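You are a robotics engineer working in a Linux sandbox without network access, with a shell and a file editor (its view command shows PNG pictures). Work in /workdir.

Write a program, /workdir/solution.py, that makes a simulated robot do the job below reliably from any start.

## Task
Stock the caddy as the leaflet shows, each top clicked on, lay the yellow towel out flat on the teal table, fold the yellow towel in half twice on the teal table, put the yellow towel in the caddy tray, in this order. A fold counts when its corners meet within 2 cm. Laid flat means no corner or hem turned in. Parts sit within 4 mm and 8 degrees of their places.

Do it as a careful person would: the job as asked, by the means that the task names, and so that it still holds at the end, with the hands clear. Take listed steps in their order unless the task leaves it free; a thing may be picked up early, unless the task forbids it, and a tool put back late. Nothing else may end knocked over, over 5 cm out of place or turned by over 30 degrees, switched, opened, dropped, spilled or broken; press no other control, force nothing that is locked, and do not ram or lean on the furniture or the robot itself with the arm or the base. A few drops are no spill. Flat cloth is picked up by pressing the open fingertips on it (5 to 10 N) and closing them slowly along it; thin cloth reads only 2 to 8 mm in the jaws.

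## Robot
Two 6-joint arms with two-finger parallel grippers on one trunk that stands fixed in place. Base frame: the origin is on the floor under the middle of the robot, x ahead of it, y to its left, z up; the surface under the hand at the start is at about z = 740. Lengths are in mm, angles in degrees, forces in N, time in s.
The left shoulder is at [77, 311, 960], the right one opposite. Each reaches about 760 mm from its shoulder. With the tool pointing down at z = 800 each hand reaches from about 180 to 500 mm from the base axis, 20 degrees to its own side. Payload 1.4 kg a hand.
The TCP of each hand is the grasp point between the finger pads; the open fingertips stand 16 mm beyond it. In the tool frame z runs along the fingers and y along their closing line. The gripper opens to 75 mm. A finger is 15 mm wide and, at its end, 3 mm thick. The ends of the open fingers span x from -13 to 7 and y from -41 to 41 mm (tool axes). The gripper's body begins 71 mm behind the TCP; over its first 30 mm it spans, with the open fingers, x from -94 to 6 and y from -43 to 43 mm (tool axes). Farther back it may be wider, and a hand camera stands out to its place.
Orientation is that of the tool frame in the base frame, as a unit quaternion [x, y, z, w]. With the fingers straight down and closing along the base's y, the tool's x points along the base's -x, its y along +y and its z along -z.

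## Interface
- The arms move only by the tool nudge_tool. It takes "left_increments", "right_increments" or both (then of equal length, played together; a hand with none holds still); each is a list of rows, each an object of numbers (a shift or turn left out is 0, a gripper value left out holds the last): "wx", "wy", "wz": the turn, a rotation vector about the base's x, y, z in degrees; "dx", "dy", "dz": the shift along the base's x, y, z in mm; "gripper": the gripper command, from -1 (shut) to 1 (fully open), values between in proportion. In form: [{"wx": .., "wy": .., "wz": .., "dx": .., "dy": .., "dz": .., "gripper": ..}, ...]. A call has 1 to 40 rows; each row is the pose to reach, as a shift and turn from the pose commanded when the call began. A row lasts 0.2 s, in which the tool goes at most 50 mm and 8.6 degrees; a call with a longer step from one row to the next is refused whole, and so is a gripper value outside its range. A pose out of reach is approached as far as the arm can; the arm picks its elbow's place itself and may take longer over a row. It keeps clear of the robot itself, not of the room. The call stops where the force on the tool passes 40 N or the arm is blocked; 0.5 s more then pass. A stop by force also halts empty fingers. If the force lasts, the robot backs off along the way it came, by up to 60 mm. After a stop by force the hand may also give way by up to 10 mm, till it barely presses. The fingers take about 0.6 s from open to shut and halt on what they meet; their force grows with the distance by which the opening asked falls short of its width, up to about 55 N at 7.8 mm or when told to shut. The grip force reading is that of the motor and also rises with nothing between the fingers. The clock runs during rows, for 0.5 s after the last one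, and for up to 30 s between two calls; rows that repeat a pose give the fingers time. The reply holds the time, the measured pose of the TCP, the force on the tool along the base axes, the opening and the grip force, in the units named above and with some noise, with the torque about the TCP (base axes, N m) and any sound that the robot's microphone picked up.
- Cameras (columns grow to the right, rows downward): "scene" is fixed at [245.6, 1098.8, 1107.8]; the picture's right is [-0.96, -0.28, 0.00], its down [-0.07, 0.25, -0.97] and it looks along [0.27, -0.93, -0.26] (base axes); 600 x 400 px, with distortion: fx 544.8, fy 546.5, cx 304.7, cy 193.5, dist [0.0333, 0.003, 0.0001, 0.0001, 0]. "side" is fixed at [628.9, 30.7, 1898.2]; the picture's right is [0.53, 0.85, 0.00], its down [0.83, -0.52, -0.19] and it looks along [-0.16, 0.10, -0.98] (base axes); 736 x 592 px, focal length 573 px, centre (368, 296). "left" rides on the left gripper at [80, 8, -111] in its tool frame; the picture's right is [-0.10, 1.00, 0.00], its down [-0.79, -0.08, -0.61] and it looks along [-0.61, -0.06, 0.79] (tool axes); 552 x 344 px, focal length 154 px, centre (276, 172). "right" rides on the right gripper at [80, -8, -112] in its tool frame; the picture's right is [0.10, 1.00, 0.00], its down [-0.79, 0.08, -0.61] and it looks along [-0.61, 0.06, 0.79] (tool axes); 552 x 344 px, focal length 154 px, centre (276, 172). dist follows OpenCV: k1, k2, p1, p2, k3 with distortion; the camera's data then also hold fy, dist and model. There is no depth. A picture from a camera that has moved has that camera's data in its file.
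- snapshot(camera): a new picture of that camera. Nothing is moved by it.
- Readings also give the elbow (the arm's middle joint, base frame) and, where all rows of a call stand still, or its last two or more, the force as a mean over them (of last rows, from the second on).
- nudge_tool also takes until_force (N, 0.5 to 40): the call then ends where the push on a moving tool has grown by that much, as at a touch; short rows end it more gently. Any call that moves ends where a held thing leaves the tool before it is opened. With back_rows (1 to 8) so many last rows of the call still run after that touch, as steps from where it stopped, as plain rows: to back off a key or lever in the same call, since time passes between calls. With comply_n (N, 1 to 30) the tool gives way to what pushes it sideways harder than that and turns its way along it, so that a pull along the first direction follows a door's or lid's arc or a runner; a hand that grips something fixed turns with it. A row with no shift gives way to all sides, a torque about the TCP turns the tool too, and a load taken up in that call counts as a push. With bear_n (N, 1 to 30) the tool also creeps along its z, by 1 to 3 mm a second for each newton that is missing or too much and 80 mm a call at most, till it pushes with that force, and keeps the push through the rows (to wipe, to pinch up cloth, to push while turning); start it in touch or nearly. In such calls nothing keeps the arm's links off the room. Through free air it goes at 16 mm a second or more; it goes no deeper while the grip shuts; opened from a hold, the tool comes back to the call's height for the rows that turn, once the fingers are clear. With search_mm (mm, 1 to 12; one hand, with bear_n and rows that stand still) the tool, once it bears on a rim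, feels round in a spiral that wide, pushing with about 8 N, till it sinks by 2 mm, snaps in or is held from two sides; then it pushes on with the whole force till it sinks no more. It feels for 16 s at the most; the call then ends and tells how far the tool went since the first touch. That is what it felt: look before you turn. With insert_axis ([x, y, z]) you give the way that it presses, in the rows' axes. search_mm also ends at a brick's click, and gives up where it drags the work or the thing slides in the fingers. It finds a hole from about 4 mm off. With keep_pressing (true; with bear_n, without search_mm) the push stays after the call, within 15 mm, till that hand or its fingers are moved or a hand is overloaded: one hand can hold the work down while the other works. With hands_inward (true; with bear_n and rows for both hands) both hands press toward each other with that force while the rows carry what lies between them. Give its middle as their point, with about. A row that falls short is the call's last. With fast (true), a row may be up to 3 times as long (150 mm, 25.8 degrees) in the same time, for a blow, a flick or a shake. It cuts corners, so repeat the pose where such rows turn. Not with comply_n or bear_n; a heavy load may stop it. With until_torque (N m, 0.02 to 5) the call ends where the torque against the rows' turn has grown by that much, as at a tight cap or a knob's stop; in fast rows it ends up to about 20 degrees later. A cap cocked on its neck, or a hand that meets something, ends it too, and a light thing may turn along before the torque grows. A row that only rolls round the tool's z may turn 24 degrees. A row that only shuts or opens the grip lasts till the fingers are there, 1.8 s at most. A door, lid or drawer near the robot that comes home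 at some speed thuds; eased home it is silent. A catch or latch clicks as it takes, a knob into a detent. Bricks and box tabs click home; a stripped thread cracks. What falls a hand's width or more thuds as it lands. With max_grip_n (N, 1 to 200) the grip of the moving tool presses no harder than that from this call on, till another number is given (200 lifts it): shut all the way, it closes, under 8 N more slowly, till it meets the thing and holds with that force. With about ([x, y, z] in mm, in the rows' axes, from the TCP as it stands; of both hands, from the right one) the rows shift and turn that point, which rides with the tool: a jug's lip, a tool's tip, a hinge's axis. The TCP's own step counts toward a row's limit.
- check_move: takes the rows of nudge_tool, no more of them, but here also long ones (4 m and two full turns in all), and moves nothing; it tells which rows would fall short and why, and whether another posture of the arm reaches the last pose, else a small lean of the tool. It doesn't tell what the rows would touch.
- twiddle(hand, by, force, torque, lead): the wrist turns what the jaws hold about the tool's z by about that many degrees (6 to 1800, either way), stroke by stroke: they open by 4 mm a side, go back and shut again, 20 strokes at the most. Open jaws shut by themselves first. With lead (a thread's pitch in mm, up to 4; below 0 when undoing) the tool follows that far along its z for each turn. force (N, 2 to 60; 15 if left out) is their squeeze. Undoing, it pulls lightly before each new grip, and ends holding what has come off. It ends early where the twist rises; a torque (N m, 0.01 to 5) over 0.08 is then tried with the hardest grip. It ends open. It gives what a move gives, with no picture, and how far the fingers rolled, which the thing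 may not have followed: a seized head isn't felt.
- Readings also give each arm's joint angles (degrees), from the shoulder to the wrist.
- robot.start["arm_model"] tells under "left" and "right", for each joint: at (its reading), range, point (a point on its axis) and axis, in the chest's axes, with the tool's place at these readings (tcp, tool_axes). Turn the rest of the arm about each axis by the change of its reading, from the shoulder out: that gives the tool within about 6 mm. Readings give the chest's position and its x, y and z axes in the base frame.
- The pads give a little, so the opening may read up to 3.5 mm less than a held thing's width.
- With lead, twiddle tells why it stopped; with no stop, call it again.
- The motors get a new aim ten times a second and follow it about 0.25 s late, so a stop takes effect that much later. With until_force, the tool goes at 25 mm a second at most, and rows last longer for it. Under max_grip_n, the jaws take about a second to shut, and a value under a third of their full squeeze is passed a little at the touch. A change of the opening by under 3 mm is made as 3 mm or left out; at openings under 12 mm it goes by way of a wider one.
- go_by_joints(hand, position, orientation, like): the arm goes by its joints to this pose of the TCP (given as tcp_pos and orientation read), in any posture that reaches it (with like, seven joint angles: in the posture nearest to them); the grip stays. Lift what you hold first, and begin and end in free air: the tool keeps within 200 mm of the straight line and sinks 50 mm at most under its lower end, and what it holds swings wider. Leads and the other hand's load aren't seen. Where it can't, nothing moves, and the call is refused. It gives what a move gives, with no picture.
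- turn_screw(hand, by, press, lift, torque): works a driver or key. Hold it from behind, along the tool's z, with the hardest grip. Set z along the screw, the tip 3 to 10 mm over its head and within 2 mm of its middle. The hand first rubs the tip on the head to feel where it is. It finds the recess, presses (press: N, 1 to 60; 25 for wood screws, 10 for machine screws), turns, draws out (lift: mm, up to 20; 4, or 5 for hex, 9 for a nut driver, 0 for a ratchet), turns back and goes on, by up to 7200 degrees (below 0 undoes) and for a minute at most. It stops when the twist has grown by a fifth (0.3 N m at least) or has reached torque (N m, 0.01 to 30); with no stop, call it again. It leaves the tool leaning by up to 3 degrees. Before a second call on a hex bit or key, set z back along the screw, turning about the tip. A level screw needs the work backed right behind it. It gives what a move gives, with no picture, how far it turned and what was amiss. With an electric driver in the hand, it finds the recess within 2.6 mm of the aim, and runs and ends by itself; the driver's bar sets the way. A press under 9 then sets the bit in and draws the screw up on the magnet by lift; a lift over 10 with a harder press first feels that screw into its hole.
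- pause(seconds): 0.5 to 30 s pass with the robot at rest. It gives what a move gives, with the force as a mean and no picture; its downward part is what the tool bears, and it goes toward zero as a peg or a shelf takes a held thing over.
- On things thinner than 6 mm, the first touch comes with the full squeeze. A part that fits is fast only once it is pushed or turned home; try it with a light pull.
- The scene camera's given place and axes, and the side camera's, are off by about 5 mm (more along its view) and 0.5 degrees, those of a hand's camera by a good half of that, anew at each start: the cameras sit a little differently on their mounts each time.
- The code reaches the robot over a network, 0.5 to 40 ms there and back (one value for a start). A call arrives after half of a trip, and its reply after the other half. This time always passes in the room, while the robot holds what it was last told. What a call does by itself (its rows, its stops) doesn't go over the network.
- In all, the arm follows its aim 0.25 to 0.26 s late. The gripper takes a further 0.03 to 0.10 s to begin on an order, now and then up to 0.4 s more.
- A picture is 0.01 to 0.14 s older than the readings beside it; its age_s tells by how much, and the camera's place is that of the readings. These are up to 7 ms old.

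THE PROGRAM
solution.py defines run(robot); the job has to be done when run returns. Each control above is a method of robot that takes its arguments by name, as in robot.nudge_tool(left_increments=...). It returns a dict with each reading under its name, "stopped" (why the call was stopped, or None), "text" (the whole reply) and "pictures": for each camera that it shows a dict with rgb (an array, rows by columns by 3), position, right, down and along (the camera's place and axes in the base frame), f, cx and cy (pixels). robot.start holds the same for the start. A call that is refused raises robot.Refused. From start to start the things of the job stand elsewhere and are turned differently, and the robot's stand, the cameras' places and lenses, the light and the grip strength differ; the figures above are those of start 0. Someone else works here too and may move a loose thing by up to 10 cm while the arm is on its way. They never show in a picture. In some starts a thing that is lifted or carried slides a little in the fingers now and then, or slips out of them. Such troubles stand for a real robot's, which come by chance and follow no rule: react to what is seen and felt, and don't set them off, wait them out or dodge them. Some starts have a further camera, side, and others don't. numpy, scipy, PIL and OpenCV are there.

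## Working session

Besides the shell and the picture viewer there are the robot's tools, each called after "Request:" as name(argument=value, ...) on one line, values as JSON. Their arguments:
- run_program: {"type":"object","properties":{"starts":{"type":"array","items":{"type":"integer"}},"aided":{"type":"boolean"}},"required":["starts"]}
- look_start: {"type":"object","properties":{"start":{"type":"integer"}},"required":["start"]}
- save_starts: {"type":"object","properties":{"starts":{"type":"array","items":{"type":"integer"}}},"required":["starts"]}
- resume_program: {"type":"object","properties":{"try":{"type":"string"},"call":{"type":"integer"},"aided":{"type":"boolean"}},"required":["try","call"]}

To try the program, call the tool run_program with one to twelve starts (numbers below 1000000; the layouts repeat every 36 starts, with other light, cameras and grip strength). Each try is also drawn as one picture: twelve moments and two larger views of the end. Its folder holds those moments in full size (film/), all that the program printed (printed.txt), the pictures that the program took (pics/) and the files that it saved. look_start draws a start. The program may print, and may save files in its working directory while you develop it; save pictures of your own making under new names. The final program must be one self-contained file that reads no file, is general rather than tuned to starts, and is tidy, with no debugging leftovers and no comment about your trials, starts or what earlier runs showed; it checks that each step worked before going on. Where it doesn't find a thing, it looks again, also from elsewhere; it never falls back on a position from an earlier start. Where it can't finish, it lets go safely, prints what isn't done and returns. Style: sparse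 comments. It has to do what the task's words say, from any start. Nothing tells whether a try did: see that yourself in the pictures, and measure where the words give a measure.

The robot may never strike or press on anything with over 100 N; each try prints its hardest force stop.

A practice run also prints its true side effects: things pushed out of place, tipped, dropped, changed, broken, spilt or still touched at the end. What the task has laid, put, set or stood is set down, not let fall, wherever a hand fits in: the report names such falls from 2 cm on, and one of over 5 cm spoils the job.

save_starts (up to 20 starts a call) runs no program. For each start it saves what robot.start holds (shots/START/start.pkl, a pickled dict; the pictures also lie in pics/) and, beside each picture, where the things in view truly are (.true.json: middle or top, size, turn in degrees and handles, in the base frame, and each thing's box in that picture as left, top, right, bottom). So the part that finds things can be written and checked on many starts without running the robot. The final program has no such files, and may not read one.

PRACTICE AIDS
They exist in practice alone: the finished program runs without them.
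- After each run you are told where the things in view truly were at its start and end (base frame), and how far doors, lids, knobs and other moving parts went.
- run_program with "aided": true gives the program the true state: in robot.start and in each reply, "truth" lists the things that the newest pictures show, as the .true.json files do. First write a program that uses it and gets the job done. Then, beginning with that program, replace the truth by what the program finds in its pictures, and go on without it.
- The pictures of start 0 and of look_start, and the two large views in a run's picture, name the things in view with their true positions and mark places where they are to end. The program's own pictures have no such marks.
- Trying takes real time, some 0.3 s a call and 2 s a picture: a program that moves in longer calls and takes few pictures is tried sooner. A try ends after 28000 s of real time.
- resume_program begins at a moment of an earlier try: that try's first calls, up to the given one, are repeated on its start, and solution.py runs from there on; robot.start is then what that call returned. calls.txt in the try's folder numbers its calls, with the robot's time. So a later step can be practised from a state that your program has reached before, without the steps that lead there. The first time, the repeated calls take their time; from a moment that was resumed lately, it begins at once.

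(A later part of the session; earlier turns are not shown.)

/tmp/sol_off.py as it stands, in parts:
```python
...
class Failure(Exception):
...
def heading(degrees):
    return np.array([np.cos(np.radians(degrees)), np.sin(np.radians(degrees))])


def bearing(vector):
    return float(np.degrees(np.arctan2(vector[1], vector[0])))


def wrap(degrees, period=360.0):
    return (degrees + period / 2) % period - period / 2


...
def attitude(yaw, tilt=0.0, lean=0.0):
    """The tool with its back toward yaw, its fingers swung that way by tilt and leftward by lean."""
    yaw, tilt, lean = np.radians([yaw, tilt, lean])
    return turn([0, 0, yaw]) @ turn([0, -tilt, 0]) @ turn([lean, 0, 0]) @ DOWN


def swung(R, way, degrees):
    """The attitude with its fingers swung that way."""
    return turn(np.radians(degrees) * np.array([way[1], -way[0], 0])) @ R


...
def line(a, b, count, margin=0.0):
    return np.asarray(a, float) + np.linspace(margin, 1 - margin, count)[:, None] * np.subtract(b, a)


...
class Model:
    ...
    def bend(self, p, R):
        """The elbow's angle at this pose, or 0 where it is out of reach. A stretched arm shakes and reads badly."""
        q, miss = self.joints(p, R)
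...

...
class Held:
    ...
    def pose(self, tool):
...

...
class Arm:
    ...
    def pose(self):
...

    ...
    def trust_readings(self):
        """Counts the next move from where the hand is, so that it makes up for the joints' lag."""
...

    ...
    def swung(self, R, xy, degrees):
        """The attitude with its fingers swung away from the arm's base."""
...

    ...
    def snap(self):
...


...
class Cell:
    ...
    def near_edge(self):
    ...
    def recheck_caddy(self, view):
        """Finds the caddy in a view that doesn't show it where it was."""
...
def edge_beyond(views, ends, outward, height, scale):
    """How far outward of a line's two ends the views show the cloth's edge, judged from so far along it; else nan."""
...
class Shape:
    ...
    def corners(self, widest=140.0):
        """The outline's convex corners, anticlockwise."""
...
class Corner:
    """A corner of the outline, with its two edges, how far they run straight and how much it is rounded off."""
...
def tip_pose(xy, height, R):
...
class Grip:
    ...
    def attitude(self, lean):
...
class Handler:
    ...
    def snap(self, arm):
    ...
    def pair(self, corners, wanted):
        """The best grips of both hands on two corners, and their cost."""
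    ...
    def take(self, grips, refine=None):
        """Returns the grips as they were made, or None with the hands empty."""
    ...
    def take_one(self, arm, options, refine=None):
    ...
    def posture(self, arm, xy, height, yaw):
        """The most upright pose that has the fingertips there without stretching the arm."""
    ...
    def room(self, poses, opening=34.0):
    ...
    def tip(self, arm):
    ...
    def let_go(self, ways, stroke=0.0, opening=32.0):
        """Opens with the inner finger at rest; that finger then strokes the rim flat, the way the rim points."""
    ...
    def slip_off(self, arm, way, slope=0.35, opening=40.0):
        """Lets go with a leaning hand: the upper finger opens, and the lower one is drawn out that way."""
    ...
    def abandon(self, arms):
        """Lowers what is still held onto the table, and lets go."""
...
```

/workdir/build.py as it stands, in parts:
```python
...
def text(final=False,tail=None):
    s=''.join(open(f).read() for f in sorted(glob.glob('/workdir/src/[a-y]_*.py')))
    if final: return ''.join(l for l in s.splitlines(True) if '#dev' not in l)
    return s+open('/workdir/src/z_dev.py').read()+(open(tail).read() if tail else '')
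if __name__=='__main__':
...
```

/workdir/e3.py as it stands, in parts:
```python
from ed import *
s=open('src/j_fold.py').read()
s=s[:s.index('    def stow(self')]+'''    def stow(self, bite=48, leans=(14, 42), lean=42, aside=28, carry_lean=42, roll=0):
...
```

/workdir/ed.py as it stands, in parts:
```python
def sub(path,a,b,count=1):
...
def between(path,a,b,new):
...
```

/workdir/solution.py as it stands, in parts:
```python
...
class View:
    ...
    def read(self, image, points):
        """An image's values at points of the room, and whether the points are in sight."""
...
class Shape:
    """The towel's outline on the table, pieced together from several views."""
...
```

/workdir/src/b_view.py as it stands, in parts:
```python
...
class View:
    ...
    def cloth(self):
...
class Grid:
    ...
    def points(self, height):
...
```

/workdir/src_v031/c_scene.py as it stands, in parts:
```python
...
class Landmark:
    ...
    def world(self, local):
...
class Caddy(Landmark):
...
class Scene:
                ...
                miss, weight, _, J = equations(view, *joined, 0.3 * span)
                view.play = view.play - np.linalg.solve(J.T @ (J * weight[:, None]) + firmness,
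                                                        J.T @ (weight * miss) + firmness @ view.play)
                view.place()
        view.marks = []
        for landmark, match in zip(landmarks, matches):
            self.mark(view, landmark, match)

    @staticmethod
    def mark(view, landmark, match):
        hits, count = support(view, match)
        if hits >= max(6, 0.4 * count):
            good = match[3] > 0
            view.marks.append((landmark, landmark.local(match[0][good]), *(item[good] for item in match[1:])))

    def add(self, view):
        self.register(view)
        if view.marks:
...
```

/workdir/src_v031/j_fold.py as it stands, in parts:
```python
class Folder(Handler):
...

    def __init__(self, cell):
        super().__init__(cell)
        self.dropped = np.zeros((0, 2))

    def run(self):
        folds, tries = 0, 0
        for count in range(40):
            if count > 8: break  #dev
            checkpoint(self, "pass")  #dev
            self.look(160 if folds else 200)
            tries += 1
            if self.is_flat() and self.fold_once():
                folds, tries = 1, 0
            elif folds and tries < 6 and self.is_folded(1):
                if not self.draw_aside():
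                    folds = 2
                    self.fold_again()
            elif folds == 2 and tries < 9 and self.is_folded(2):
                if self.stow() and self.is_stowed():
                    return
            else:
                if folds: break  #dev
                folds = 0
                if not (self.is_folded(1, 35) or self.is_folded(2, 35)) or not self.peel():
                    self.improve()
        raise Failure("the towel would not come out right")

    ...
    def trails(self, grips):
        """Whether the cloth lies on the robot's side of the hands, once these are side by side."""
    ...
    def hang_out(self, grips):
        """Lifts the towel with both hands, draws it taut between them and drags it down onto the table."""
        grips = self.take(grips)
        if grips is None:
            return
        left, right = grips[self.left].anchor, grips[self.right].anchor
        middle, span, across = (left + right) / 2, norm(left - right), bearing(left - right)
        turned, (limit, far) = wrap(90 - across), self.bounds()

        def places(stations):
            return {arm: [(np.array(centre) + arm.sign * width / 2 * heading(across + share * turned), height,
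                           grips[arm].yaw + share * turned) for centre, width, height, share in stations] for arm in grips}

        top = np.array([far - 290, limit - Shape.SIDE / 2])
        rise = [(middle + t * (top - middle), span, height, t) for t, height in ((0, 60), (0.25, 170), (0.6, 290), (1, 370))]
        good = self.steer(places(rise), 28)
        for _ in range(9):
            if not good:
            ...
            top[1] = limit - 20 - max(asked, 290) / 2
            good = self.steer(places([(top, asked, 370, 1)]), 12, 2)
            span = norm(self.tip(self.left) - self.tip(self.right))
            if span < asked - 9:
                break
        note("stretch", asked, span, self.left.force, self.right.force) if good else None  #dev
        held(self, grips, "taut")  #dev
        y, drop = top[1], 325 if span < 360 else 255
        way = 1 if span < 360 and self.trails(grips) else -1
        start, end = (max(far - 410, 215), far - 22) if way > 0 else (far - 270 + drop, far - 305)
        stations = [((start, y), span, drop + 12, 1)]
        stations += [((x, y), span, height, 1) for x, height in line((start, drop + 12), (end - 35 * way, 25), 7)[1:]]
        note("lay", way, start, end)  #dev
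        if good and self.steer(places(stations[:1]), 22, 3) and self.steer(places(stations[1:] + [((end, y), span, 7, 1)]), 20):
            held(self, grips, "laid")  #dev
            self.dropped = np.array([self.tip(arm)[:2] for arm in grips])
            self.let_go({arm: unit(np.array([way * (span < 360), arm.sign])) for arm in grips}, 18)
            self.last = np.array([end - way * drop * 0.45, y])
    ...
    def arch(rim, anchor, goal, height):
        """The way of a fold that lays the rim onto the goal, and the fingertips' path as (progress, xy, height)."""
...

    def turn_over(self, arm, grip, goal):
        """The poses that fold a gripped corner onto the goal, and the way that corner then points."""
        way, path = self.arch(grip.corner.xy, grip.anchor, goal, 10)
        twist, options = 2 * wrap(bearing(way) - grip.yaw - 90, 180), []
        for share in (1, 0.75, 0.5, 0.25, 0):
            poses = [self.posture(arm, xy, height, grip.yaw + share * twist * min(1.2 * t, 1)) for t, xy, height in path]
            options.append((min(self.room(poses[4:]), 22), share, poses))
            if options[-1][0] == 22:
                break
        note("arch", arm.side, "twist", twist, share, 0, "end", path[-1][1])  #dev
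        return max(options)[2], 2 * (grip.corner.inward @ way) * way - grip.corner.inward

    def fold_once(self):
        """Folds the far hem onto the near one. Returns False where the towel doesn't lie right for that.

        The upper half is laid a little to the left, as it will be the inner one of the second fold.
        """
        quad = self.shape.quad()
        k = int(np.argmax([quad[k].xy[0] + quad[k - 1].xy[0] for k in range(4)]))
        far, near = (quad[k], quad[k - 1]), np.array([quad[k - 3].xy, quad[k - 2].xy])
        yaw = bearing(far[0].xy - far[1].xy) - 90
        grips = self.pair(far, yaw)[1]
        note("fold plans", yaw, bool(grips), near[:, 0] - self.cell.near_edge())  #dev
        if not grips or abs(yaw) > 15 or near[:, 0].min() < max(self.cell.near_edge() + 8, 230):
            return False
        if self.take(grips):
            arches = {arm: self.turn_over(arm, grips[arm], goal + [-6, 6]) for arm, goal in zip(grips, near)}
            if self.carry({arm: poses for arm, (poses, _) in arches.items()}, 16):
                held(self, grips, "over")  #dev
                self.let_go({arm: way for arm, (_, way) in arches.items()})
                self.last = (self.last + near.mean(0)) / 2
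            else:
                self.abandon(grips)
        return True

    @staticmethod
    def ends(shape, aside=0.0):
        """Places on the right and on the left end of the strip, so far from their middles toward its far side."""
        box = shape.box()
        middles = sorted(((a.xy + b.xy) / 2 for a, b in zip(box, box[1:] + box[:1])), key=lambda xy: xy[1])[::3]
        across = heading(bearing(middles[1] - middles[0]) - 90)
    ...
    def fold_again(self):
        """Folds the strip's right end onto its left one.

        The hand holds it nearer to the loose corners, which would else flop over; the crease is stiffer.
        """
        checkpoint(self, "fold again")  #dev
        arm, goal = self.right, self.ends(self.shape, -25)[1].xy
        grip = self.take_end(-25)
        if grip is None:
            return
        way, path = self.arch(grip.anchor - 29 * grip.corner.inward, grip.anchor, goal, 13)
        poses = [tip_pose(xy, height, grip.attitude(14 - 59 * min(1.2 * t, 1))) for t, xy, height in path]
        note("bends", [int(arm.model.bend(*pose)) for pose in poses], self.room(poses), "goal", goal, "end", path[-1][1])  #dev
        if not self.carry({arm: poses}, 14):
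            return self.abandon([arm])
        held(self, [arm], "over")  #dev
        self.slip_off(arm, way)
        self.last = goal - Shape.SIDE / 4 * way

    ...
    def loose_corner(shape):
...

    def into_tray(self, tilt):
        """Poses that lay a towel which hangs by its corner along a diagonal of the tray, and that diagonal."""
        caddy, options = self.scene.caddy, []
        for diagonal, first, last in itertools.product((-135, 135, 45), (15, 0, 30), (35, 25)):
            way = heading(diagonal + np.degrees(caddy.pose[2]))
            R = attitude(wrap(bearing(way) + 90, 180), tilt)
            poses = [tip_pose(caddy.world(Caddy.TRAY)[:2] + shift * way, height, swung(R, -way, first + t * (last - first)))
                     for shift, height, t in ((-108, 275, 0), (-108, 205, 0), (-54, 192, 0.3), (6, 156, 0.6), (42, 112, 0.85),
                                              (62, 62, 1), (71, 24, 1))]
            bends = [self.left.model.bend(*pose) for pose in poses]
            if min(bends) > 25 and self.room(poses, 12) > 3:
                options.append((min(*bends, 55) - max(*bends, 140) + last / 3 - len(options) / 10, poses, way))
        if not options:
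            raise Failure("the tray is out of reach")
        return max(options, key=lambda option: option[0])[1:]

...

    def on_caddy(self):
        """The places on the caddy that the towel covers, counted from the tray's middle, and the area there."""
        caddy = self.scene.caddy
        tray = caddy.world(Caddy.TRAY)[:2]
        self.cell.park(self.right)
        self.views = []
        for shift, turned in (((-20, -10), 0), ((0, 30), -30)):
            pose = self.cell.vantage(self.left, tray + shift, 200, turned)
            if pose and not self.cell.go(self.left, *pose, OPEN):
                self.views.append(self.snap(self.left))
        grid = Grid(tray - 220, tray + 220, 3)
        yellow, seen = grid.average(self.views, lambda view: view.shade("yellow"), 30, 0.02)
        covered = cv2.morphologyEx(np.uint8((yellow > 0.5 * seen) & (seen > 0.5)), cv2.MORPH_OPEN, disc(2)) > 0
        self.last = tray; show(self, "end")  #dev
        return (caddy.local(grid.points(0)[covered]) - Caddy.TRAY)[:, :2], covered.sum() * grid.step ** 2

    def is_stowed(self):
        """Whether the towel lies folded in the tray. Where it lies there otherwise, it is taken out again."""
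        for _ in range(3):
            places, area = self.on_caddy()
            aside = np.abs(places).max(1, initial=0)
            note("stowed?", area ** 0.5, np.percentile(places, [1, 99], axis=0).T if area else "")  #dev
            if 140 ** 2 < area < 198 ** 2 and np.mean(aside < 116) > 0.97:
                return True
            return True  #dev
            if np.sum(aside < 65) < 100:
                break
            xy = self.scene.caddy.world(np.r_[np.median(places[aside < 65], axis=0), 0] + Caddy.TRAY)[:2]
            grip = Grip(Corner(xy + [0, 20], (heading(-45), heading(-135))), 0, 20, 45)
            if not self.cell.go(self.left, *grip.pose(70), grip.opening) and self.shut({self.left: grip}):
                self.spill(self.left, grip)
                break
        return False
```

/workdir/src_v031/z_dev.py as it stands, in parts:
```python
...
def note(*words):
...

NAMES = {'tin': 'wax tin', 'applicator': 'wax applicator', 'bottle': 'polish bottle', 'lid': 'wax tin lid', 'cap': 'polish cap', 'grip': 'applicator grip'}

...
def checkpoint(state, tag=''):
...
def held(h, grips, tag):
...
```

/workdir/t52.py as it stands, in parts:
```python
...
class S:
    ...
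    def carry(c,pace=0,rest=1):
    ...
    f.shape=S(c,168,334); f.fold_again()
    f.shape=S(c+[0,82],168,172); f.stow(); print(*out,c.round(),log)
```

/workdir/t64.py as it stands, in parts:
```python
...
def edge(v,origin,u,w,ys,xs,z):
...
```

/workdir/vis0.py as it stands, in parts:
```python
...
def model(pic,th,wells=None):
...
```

```bash
cd /workdir && python3 - <<'E'
from ed import *
between('j_fold.py','    def turn_over(self','    @staticmethod\n    def ends(','''    def turn_over(self, arm, grip, goal):
        """The poses that fold a gripped corner onto the goal, and the way that corner then points."""
        way, path = self.arch(grip.corner.xy, grip.anchor, goal, 17)
        twist, options = np.clip(grip.yaw + 2 * wrap(bearing(way) - grip.yaw - 90, 180), -108, 108) - grip.yaw, []
        for share in (1, 0.75, 0.5, 0.25, 0):
            poses = [self.posture(arm, xy, height, grip.yaw + share * twist * min(1.2 * t, 1)) for t, xy, height in path]
            options.append((min(self.room(poses[4:] + [(poses[-1][0] + np.r_[25 * way, -7], poses[-1][1])]), 22), share, poses))
            if options[-1][0] == 22:
                break
        note("arch", arm.side, "twist", twist, share, 0, "end", path[-1][1])  #dev
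        return max(options)[2], 2 * (grip.corner.inward @ way) * way - grip.corner.inward

    def fold_once(self):
        """Folds the far hem onto the near one. Returns False where the towel doesn't lie right for that.

        The upper half is laid a little to the left, as it will be the inner one of the second fold.
        """
        quad = self.shape.quad()
        k = int(np.argmax([quad[k].xy[0] + quad[k - 1].xy[0] for k in range(4)]))
        far, near = (quad[k], quad[k - 1]), np.array([quad[k - 3].xy, quad[k - 2].xy])
        yaw, away = bearing(far[0].xy - far[1].xy) - 90, heading(bearing(near[0] - near[1]) - 90)
        grips = self.pair(far, yaw)[1]
        note("fold plans", yaw, bool(grips), near[:, 0] - self.cell.near_edge())  #dev
        if not grips or abs(yaw) > 15 or near[:, 0].min() < max(self.cell.near_edge() + 8, 230):
            return False
        if self.take(grips):
            arches = {arm: self.turn_over(arm, grips[arm], goal + self.SHORT * away + [0, 6]) for arm, goal in zip(grips, near)}
            if self.carry({arm: poses for arm, (poses, _) in arches.items()}, 16, 2) and self.draw_up(near, away):
                held(self, grips, "over")  #dev
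                self.let_go({arm: way for arm, (_, way) in arches.items()}, variant(0, 16))
                self.last = (self.last + near.mean(0)) / 2
            else:
                self.abandon(grips)
        return True

    def draw_up(self, near, away):
        """Draws the upper half on till the crease is midway, since the pinches take up more or less cloth."""
        arms = self.cell.arms
        starts, needed = np.array([self.tip(arm)[:2] for arm in arms]), np.full(2, self.SHORT)
        for share, margin, height in ((0.65, 9, 17), (0.55, 0, 10)):
            views, gone = [self.snap(arm) for arm in arms], (starts - [self.tip(arm)[:2] for arm in arms]) @ away
            dragged = np.nan_to_num(edge_beyond(views, near, -away, 5, 25), nan=2)
            lack = 2 * (edge_beyond(views, near + 163 * away, away, 12, 110) + dragged)
            needed += share * np.nan_to_num(np.clip(gone + lack - needed, -28, 28))
            note("draw up", gone, "dragged", dragged, "lack", lack, "needed", needed)  #dev
            for arm in arms:
                arm.trust_readings()
            ends = starts - np.maximum(needed - margin, gone)[:, None] * away
            if not self.carry({arm: [tip_pose(xy, height, arm.pose()[1])] for arm, xy in zip(arms, ends)}, 8, 2):
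                return False
        return True

''')
sub('j_fold.py','''    def __init__(self, cell):
        super().__init__(cell)''','''    SHORT = 22.0

    def __init__(self, cell):
        super().__init__(cell)''')
sub('j_fold.py','''grip.anchor, goal, 13)''','''grip.anchor, goal + [0, 4], 13)''')
between('j_fold.py','    def into_tray(self','    def on_caddy(','''    def left_hem(self, shape):
        """The place on the folded towel's left hems that is next to its loose corners."""
        corner = self.loose_corner(shape)
        inward, hem = sorted(corner.edges, key=lambda edge: edge[1])
        return [Corner(corner.xy + 35 * hem, [heading(bearing(inward) + k) for k in (-89, 89)])]

    def into_tray(self):
        """Poses that sweep the hanging towel into the tray and lay it down from right to left, the same side up."""
        caddy, poses = self.scene.caddy, []
        yaw = np.degrees(caddy.pose[2])
        for x, y, height, lean, tilt in self.STOWING:
            xy = caddy.world(Caddy.TRAY + np.array([x, y, 0]))[:2]
            options = [tip_pose(xy, height, swung(attitude(yaw, tilt + more), heading(yaw - 90), lean))
                       for more in (0, -4, 5, -8, 10, 15, 20)]
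            poses.append(max(options, key=lambda pose: min(self.left.model.bend(*pose), 45) + 4 * min(self.room([pose], 12), 12)))
        if min(self.left.model.bend(*pose) for pose in poses) < 20 or self.room(poses, 12) < 3:
            raise Failure("the tray is out of reach")
        return poses, heading(yaw + 90)

    def stow(self):
        """Lifts the folded towel next to its corners, so that they stay together, and lays it into the tray.

        Returns whether it was lifted.
        """
        checkpoint(self, "stow")  #dev
        arm = self.left
        options = self.grips(arm, self.left_hem(self.shape)[0], 55, 0.99, pile=12, tilts=(10, 16, 22, 28))
        grip = self.take_one(arm, options, self.left_hem)
        if grip is None:
            return False
        lift = [tip_pose(grip.anchor + shift, height, grip.attitude(lean))
                for shift, height, lean in (((8, -8), 70, 38), ((15, -5), 150, 32), ((15, 40), 230, 30))]
        p, R = self.into_tray()[0][0]
        lift += [self.posture(arm, (x, y), 325, yaw)
                 for x, y, yaw in line([*grip.anchor + [15, 70], grip.yaw], [*p[:2], bearing(R[:, 1]) - 90], 8)]
        if not self.carry({arm: lift + [(p, R)]}, 20, 3):
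            self.abandon([arm])
            return True
        self.cell.recheck_caddy(self.snap(arm))
        held(self, [arm], "carried")  #dev
        down, way = self.into_tray()
        note("bends", [int(arm.model.bend(*pose)) for pose in lift + down], self.room(down, 12), bearing(way))  #dev
        self.carry({arm: down}, 14)
        held(self, [arm], "in tray")  #dev
        self.slip_off(arm, way, 1.0)
        return True

''')
sub('j_fold.py','''    SHORT = 22.0
''','''    SHORT = 22.0
    # The fingertips' x, y and height from the tray's middle, and the hand's lean and tilt.
    STOWING = [(55, -55, 270, 5, 15), (55, -74, 195, 5, 15), (15, -78, 160, 5, 10), (-35, -78, 125, 5, 5), (-48, -61, 103, 12, 0),
               (-48, -18, 85, 25, -5), (-48, 22, 55, 37, -5), (-48, 45, 24, 39, -5)]
''')
sub('z_dev.py','''NAMES = {''','''def variant(*values):
    try: return values[int(os.getcwd().split('start')[1].split('_')[0]) % len(values)]
    except Exception: return values[0]


NAMES = {''')
E
grep -n "TRAY\|def world" -A2 src/c_scene.py | head -30; sed -i 's/f.shape=S(c+\[0,82\],168,172); f.stow()/f.shape=S(c+[0,82],168,172); f.stow()/' t52.py; python3 t52.py
```

```text
19:    def world(self, local):
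20-        return np.asarray(local, float) @ turn([0, 0, self.pose[2]]).T + at_height(self.pose, 0)
21-
--
63:    TRAY = (0, 35, FLOOR)
64-    WELLS = {"bottle": (72, -113, 20.8), "applicator": (0, -113, 24.8), "tin": (-72, -113, 26.8)}
65-
--
91:        aside = np.abs(local - self.TRAY)[..., :2].max(-1)
92-        solid = np.minimum(block, np.maximum(aside - 113, local[..., 2] - self.WALL - 1.5))
93-        return np.maximum(solid, np.minimum(102 - aside, local[..., 2] - self.FLOOR))
(320, 155) -53 600 [ 388. -315.] ['y0 t10', (74, 101, 45), 'y0 t10', (84, 119, 15), 'y0 t10', (48, 78, 70), (78, 131, 10)]
(320, 305) 95 600 [ 395. -315.] ['y0 t10', (80, 117, 45), 'y0 t10', (82, 117, 32), 'y0 t16', (50, 86, 65), (86, 130, 10)]
(320, 405) 95 600 [ 395. -315.] ['y0 t10', (80, 117, 45), 'y0 t10', (82, 117, 32), 'y0 t16', (48, 82, 65), (81, 124, 10)]
(370, 155) -53 600 [ 388. -315.] ['y0 t10', (74, 101, 45), 'y0 t10', (84, 119, 22), 'y0 t10', (50, 78, 70), (62, 118, 10)]
(370, 355) 95 600 [ 395. -315.] ['y0 t10', (80, 117, 45), 'y0 t10', (82, 117, 32), 'y0 t16', (50, 82, 65), (70, 115, 10)]
(420, 155) -53 607 [ 395. -315.] ['y0 t10', (71, 99, 45), 'y0 t10', (82, 117, 32), 'y0 t16', (48, 82, 65), (51, 104, 10)]
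(420, 305) 91 607 [ 395. -315.] ['y0 t10', (81, 116, 45), 'y0 t10', (82, 117, 32), 'y0 t16', (48, 82, 65), (52, 104, 10)]
(420, 405) 91 607 [ 395. -315.] ['y0 t10', (81, 116, 45), 'y0 t10', (82, 117, 32), 'y0 t16', (48, 82, 65), (57, 100, 10)]
(470, 305) 66 657 [ 395. -315.] ['y0 t10', (89, 113, 45), 'y0 t10', (82, 117, 32), 'y0 t16', (48, 82, 65), (52, 88, 10)]
(470, 355) 66 657 [ 395. -315.] ['y0 t10', (89, 113, 45), 'y0 t10', (82, 117, 32), 'y0 t16', (48, 82, 65), (50, 87, 10)]
```

```bash
cd /workdir && python3 brief.py 'flat\?|pair|lay |drag|stretch|shape|ABANDON|fold plans' 170 '027_start16' '027_start8' | cut -c1-190; python3 pics.py 6 280 '027_start16:shape' '027_start8:shape'
```

```text
== 027_start16
185 shape (330 -358 3) (187 -436 7) (325 -442 37) (424 -269 3) open 0.31 top 68.00 area 0.30 SPREAD 289.93
185 flat? [235. 195.1 131.9 148.5] stray 47.32 area 0.30 [160.2 89.5 101.4 95.3]
185 pair 2.35 [420.7 -228.7] [184.9 -437.9] inf
185 pair 1.81 [420.7 -228.7] [250.1 -323.2] inf
185 pair 1.60 [250.1 -323.2] [184.9 -437.9] inf
185 pair 1.52 [420.7 -228.7] [246.3 -472.6] inf
185 pair 1.44 [420.7 -228.7] [289.7 -464.2] 28.07
185 pair 1.36 [420.7 -228.7] [230.7 -365.7] inf
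192 drag right [415.9 -237.6] [105.5 277.7]
200 shape (335 -211 3) (366 -356 3) (645 -201 3) (537 9 3) open 0.77 top 23.00 area 0.77 SPREAD 403.07
200 flat? [324.1 281.5 332.9 230.8] stray 7.60 area 0.77 [95.1 94.4 93. 103.7]
200 pair 3.42 [649. -202.] [366.2 -360.3] inf
200 pair 2.70 [529.3 52.7] [266.8 -152.1] 19.30
213 stretch 323.45 313.75 [2. -1.9 1.7] [1.2 1.5 1.9]
216 lay -1 655.00 295.00
227 shape (361 -290 3) (489 -347 3) (540 -23 3) (314 33 3) open 0.76 top 19.00 area 0.75 SPREAD 418.36
227 flat? [221.9 331.9 277.2 345.5] stray 10.13 area 0.75 [93.4 95.2 97. 90.3]
227 pair 3.47 [541.2 -20.4] [492. -348.6] 13.49
238 stretch 327.30 313.45 [-1.9 0.4 -2.1] [0.3 1.9 0.8]
241 lay 1 215 578.00
252 shape (325 -307 3) (596 -299 4) (586 26 9) (311 20 3) open 0.92 top 17.00 area 0.92 SPREAD 427.77
252 flat? [311.7 329. 306.8 333.1] stray 5.12 area 0.92 [90. 90.2 84.8 90.2]
252 pair 3.77 [284.3 20.8] [292.4 -312.2] 4.18
262 stretch 310.52 300.10 [0.6 -0.7 -0.9] [1.5 2.9 0.1]
265 lay -1 655.00 295.00
276 shape (311 -287 3) (580 -285 5) (577 41 8) (303 41 3) open 0.93 top 16.00 area 0.92 SPREAD 427.79
276 flat? [307.1 331.4 284.7 342.6] stray 20.29 area 0.92 [89.3 88.6 88.7 79.5]
276 pair 3.79 [580.5 44.5] [586.8 -286.9] 22.20
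287 stretch 321.26 306.12 [0.5 -1.9 -0.7] [0.1 2.3 0.3]
290 lay 1 215 578.00
301 shape (315 -304 3) (587 -298 4) (579 28 11) (307 23 3) open 0.93 top 17.00 area 0.92 SPREAD 425.96
301 flat? [309.4 330.9 294.7 346.1] stray 13.44 area 0.92 [89.7 86.5 84.8 2.6]
301 pair 2.94 [585.2 31.6] [593.7 -299.2] 21.22
314 stretch 321.31 306.00 [2.3 -2.2 1.4] [-0.2 3. 0.8]
317 lay 1 215 578.00
329 shape (317 -304 3) (587 -302 4) (582 23 10) (310 21 3) open 0.92 top 17.00 area 0.91 SPREAD 425.51
329 flat? [305.2 330.4 303.2 336.6] stray 7.09 area 0.91 [91.5 85.4 87.8 91.6]
329 pair 3.69 [284.4 25.1] [289.8 -311.4] 3.97
339 stretch 309.80 300.07 [2.6 -2.4 1.3] [-0.6 2. -1.8]
342 lay -1 655.00 295.00
353 shape (308 -286 3) (575 -291 3) (573 37 3) (297 39 3) open 0.91 top 18.00 area 0.92 SPREAD 431.49
353 flat? [304. 331.3 300.8 345.1] stray 10.91 area 0.92 [89.5 93.7 93.7 84.1]
353 pair 3.63 [573.3 40.5] [579.8 -290.7] 21.20
365 stretch 323.20 308.53 [1.4 -1.4 0.6] [1. 2.9 0.9]
368 lay 1 215 578.00
380 shape (319 -303 3) (589 -299 3) (582 24 12) (310 22 3) open 0.93 top 20.00 area 0.92 SPREAD 425.30
380 flat? [308.8 327.9 306.1 333.8] stray 5.57 area 0.92 [90.9 90.7 82.3 92.6]
380 pair 3.68 [283.6 24.3] [287.3 -309.4] 4.12
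390 stretch 311.66 301.58 [0.8 -3.9 -0.4] [-1. 2.2 -2.5]
393 lay -1 655.00 295.00
== 027_start8
256 shape (410 -285 3) (324 -420 3) (529 -296 6) (470 -143 3) open 0.37 top 63.00 area 0.36 SPREAD 313.12
256 flat? [246.2 197.5 209.8 133.7] stray 51.70 area 0.36 [93.9 99.8 88.2 120. ]
256 pair 2.55 [448.1 -118.1] [319.7 -421.7] 15.04
276 stretch 447.90 438.52 [1.1 -0.9 0.9] [-0.3 1.8 -1.3]
279 lay -1 593.40 303.40
290 shape (506 -150 3) (282 -342 19) (487 -99 7) (290 47 3) open 0.50 top 32.00 area 0.49 SPREAD 389.08
290 flat? [300.9 325. 416. 33.8] stray 34.45 area 0.49 [79.1 91.4 63.3 127.7]
290 pair 2.11 [509.4 -152.1] [289.4 -357.4] 24.05
290 pair 1.95 [286.8 84.8] [509.4 -152.1] 5.46
302 stretch 315.00 299.13 [1.2 -2. 0.9] [0.2 3.1 2.3]
305 lay 1 215 586.40
314 shape (603 -243 6) (282 -183 5) (370 133 3) (604 48 3) open 0.95 top 27.00 area 0.94 SPREAD 442.34
314 flat? [332. 262.8 335.4 333.6] stray 30.75 area 0.94 [96.2 97.6 91.4 91.3]
314 pair 3.71 [370. 137.7] [278.7 -184.9] 23.43
325 stretch 340.60 324.67 [-0.5 -0.2 -2. ] [1.2 3.1 0.8]
328 lay -1 663.40 303.40
339 shape (626 -263 3) (300 -269 11) (293 55 7) (615 65 3) open 1.00 top 11.00 area 1.00 SPREAD 460.45
339 flat? [331.7 332.9 326. 330.1] stray 3.33 area 1.00 [98.5 91.1 91.6 90.5]
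339 fold plans 2.52 True [37.1 46. ]
356 shape (303 -258 19) (304 -269 12) (285 53 5) (282 59 22) open 0.50 top 25.00 area 0.51 SPREAD 328.74
356 flat? [168.4 328.1 166.1 351.4] stray 11.76 area 0.51 [94.5 90.2 92.9 77.4]
371 shape (337 -474 18) (340 -483 12) (333 -160 5) (331 -157 21) open 0.50 top 23.00 area 0.51 SPREAD 326.12
371 flat? [163.3 337.1 166.2 336.2] stray 6.66 area 0.51 [95.7 91.9 89. 89.5]
385 shape (332 -150 16) (332 -153 22) (333 -152 3) (329 -146 12) open 0.27 top 40.00 area 0.26 SPREAD 7.62
385 flat? [166.3 163.7 167.6 165.1] stray 11.09 area 0.26 [97.6 103.6 117.8 99.6]
```

View /workdir/v/a.png

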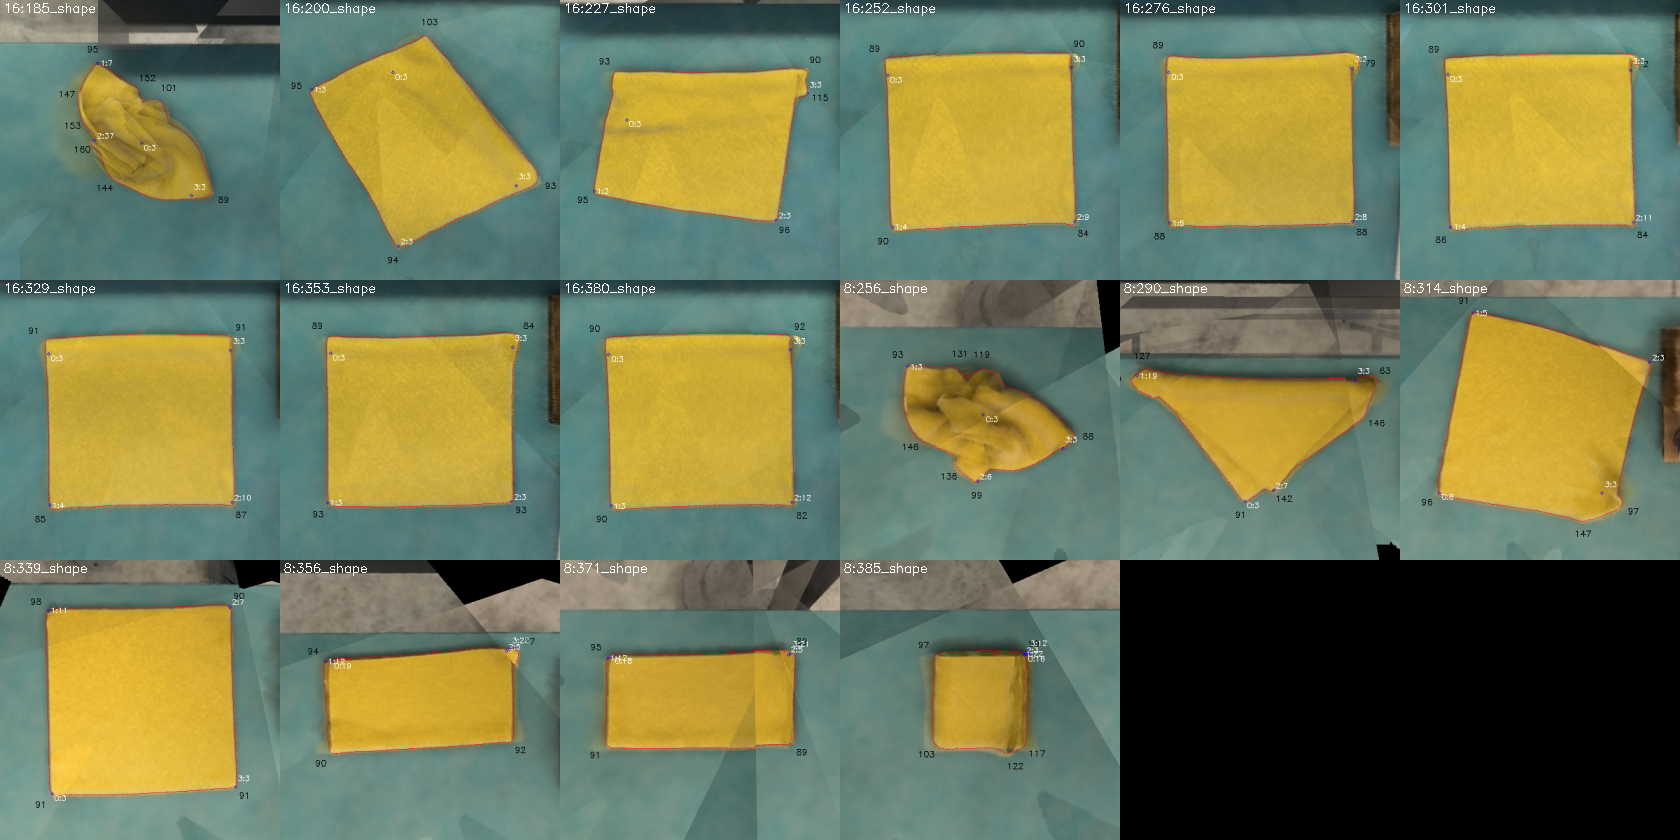

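```bash
cd /workdir && grep -E "\] (taut|laid)" runs/027_start16/notes.txt | cut -c1-250 | sed 's/array//g' | tail -12; python3 pics.py 4 400 '027_start16:taut_scene' 
```

```text
[265 412s 1145r] taut [('left', 3.4, ([310.,  21., 368.])), ('right', 4.2, ([ 308., -279.,  370.]))] (324 -293 364) (349 -285 105) (356 34 114) (325 33 361)
[269 424s 1204r] laid [('left', 3.4, ([300.,  19.,   8.])), ('right', 4.0, ([ 299., -278.,    9.]))] (317 -289 2) (587 -285 5) (588 42 8) (319 28 8)
[290 456s 1302r] taut [('left', 2.9, ([309.,  21., 364.])), ('right', 3.8, ([ 308., -285.,  365.]))] (308 -301 55) (308 -285 365) (304 21 370) (310 25 48)
[294 465s 1344r] laid [('left', 2.9, ([574.,  16.,   6.])), ('right', 3.8, ([ 576., -284.,    8.]))] (315 -304 3) (575 -283 7) (569 17 13) (307 23 3)
[317 506s 1517r] taut [('left', 2.3, ([310.,  18., 368.])), ('right', 2.7, ([ 309., -288.,  364.]))] (316 -298 56) (308 -288 364) (308 17 374) (322 27 59)
[322 516s 1577r] laid [('left', 2.3, ([574.,  12.,   9.])), ('right', 2.7, ([ 576., -286.,    7.]))] (317 -304 3) (574 -285 7) (570 11 17) (309 21 3)
[342 543s 1679r] taut [('left', 4.2, ([308.,  21., 369.])), ('right', 3.6, ([ 307., -279.,  370.]))] (325 -292 364) (347 -290 106) (359 29 115) (324 31 359)
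[346 554s 1739r] laid [('left', 4.0, ([297.,  17.,   9.])), ('right', 3.6, ([ 300., -276.,    9.]))] (316 -290 2) (586 -293 3) (584 36 3) (316 19 2)
[368 593s 1843r] taut [('left', 3.0, ([311.,  21., 366.])), ('right', 2.7, ([ 309., -287.,  367.]))] (299 -300 56) (310 -287 366) (309 20 372) (311 25 53)
[373 604s 1902r] laid [('left', 2.9, ([575.,  16.,   7.])), ('right', 2.7, ([ 577., -286.,    8.]))] (319 -303 3) (577 -284 6) (572 15 14) (310 22 3)
[393 637s 2032r] taut [('left', 3.4, ([311.,  20., 368.])), ('right', 3.8, ([ 307., -281.,  369.]))] (321 -294 361) (348 -294 113) (358 25 114) (324 30 358)
[397 649s 2084r] laid [('left', 3.2, ([300.,  16.,   7.])), ('right', 3.6, ([ 301., -280.,    8.]))] (314 -291 1) (582 -299 3) (586 29 4) (318 24 2)
```

View /workdir/v/a.png

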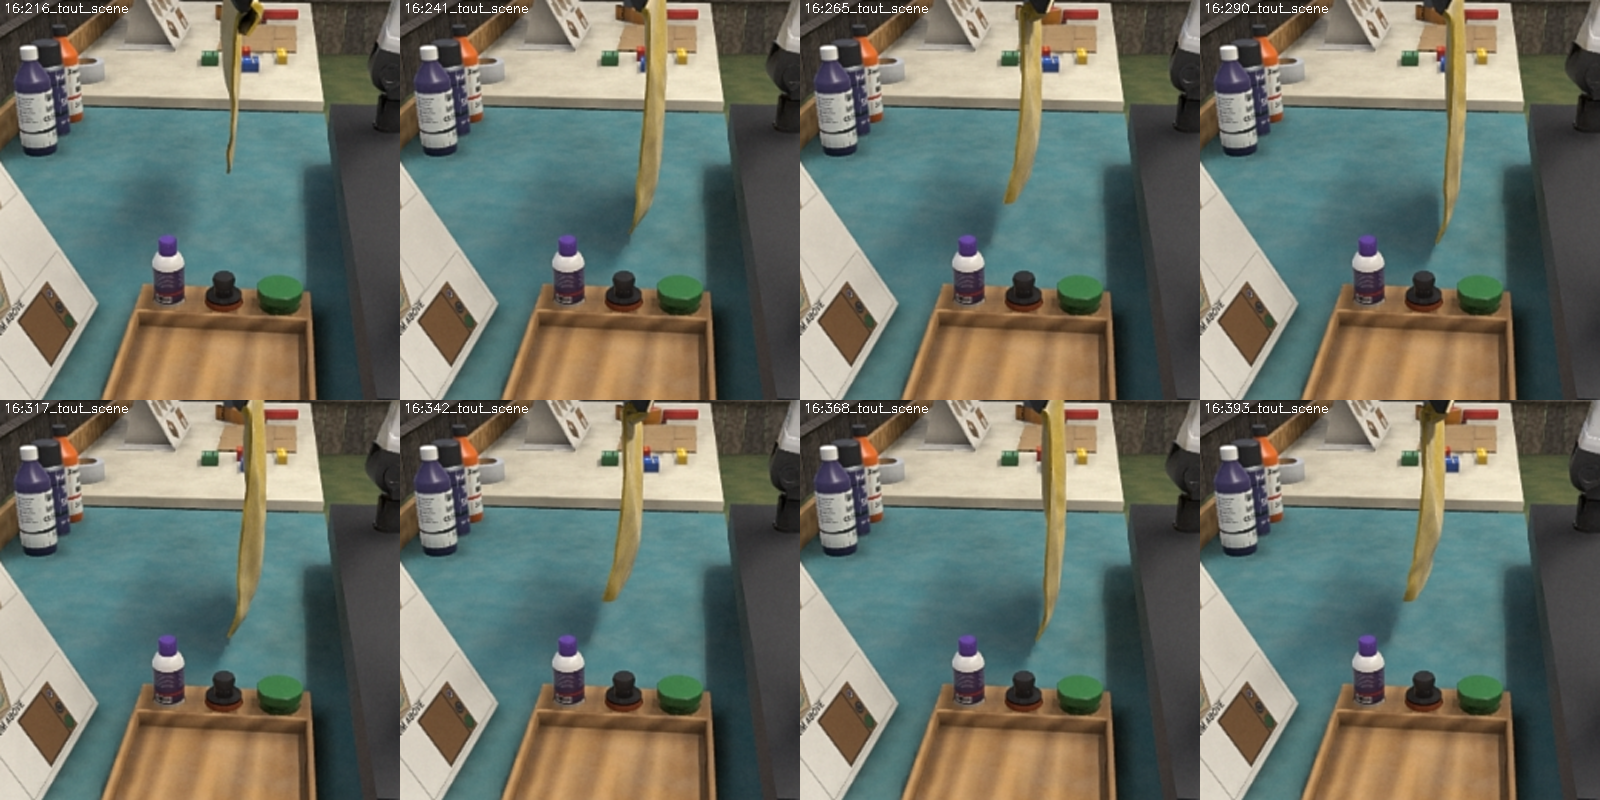

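```bash
cd /workdir && python3 - <<'E'
from ed import *
sub('j_fold.py','''        self.dropped = np.zeros((0, 2))

    def run''','''        self.dropped, self.near_misses = np.zeros((0, 2)), 0

    def run''')
sub('j_fold.py','''        """Lifts the towel with both hands, draws it taut between them and drags it down onto the table."""
        grips = self.take(grips)
        if grips is None:
            return
''','''        """Lifts the towel with both hands, draws it taut between them and drags it down onto the table.

        A curled hem tucks itself under each time, so where little is amiss every third drag goes the other way.
        """
        grips = self.take(grips)
        if grips is None:
            return
        self.near_misses = (self.near_misses + 1) * (self.shape.area > 0.85 * Shape.SIDE ** 2)
''')
sub('j_fold.py','''        way = 1 if span < 360 and self.trails(grips) else -1
''','''        contrary = self.near_misses > 0 and self.near_misses % 3 == 0
        way = 1 if span < 360 and self.trails(grips) != contrary else -1
''')
sub('j_fold.py','''            if 140 ** 2 < area''','''            if 135 ** 2 < area''')
sub('j_fold.py','''                folds, tries = 1, 0
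''','''                folds, tries, self.near_misses = 1, 0, 0
''')
E
python3 build.py && python3 -c "import ast;ast.parse(open('solution.py').read())"
```

```text
(no output)
```

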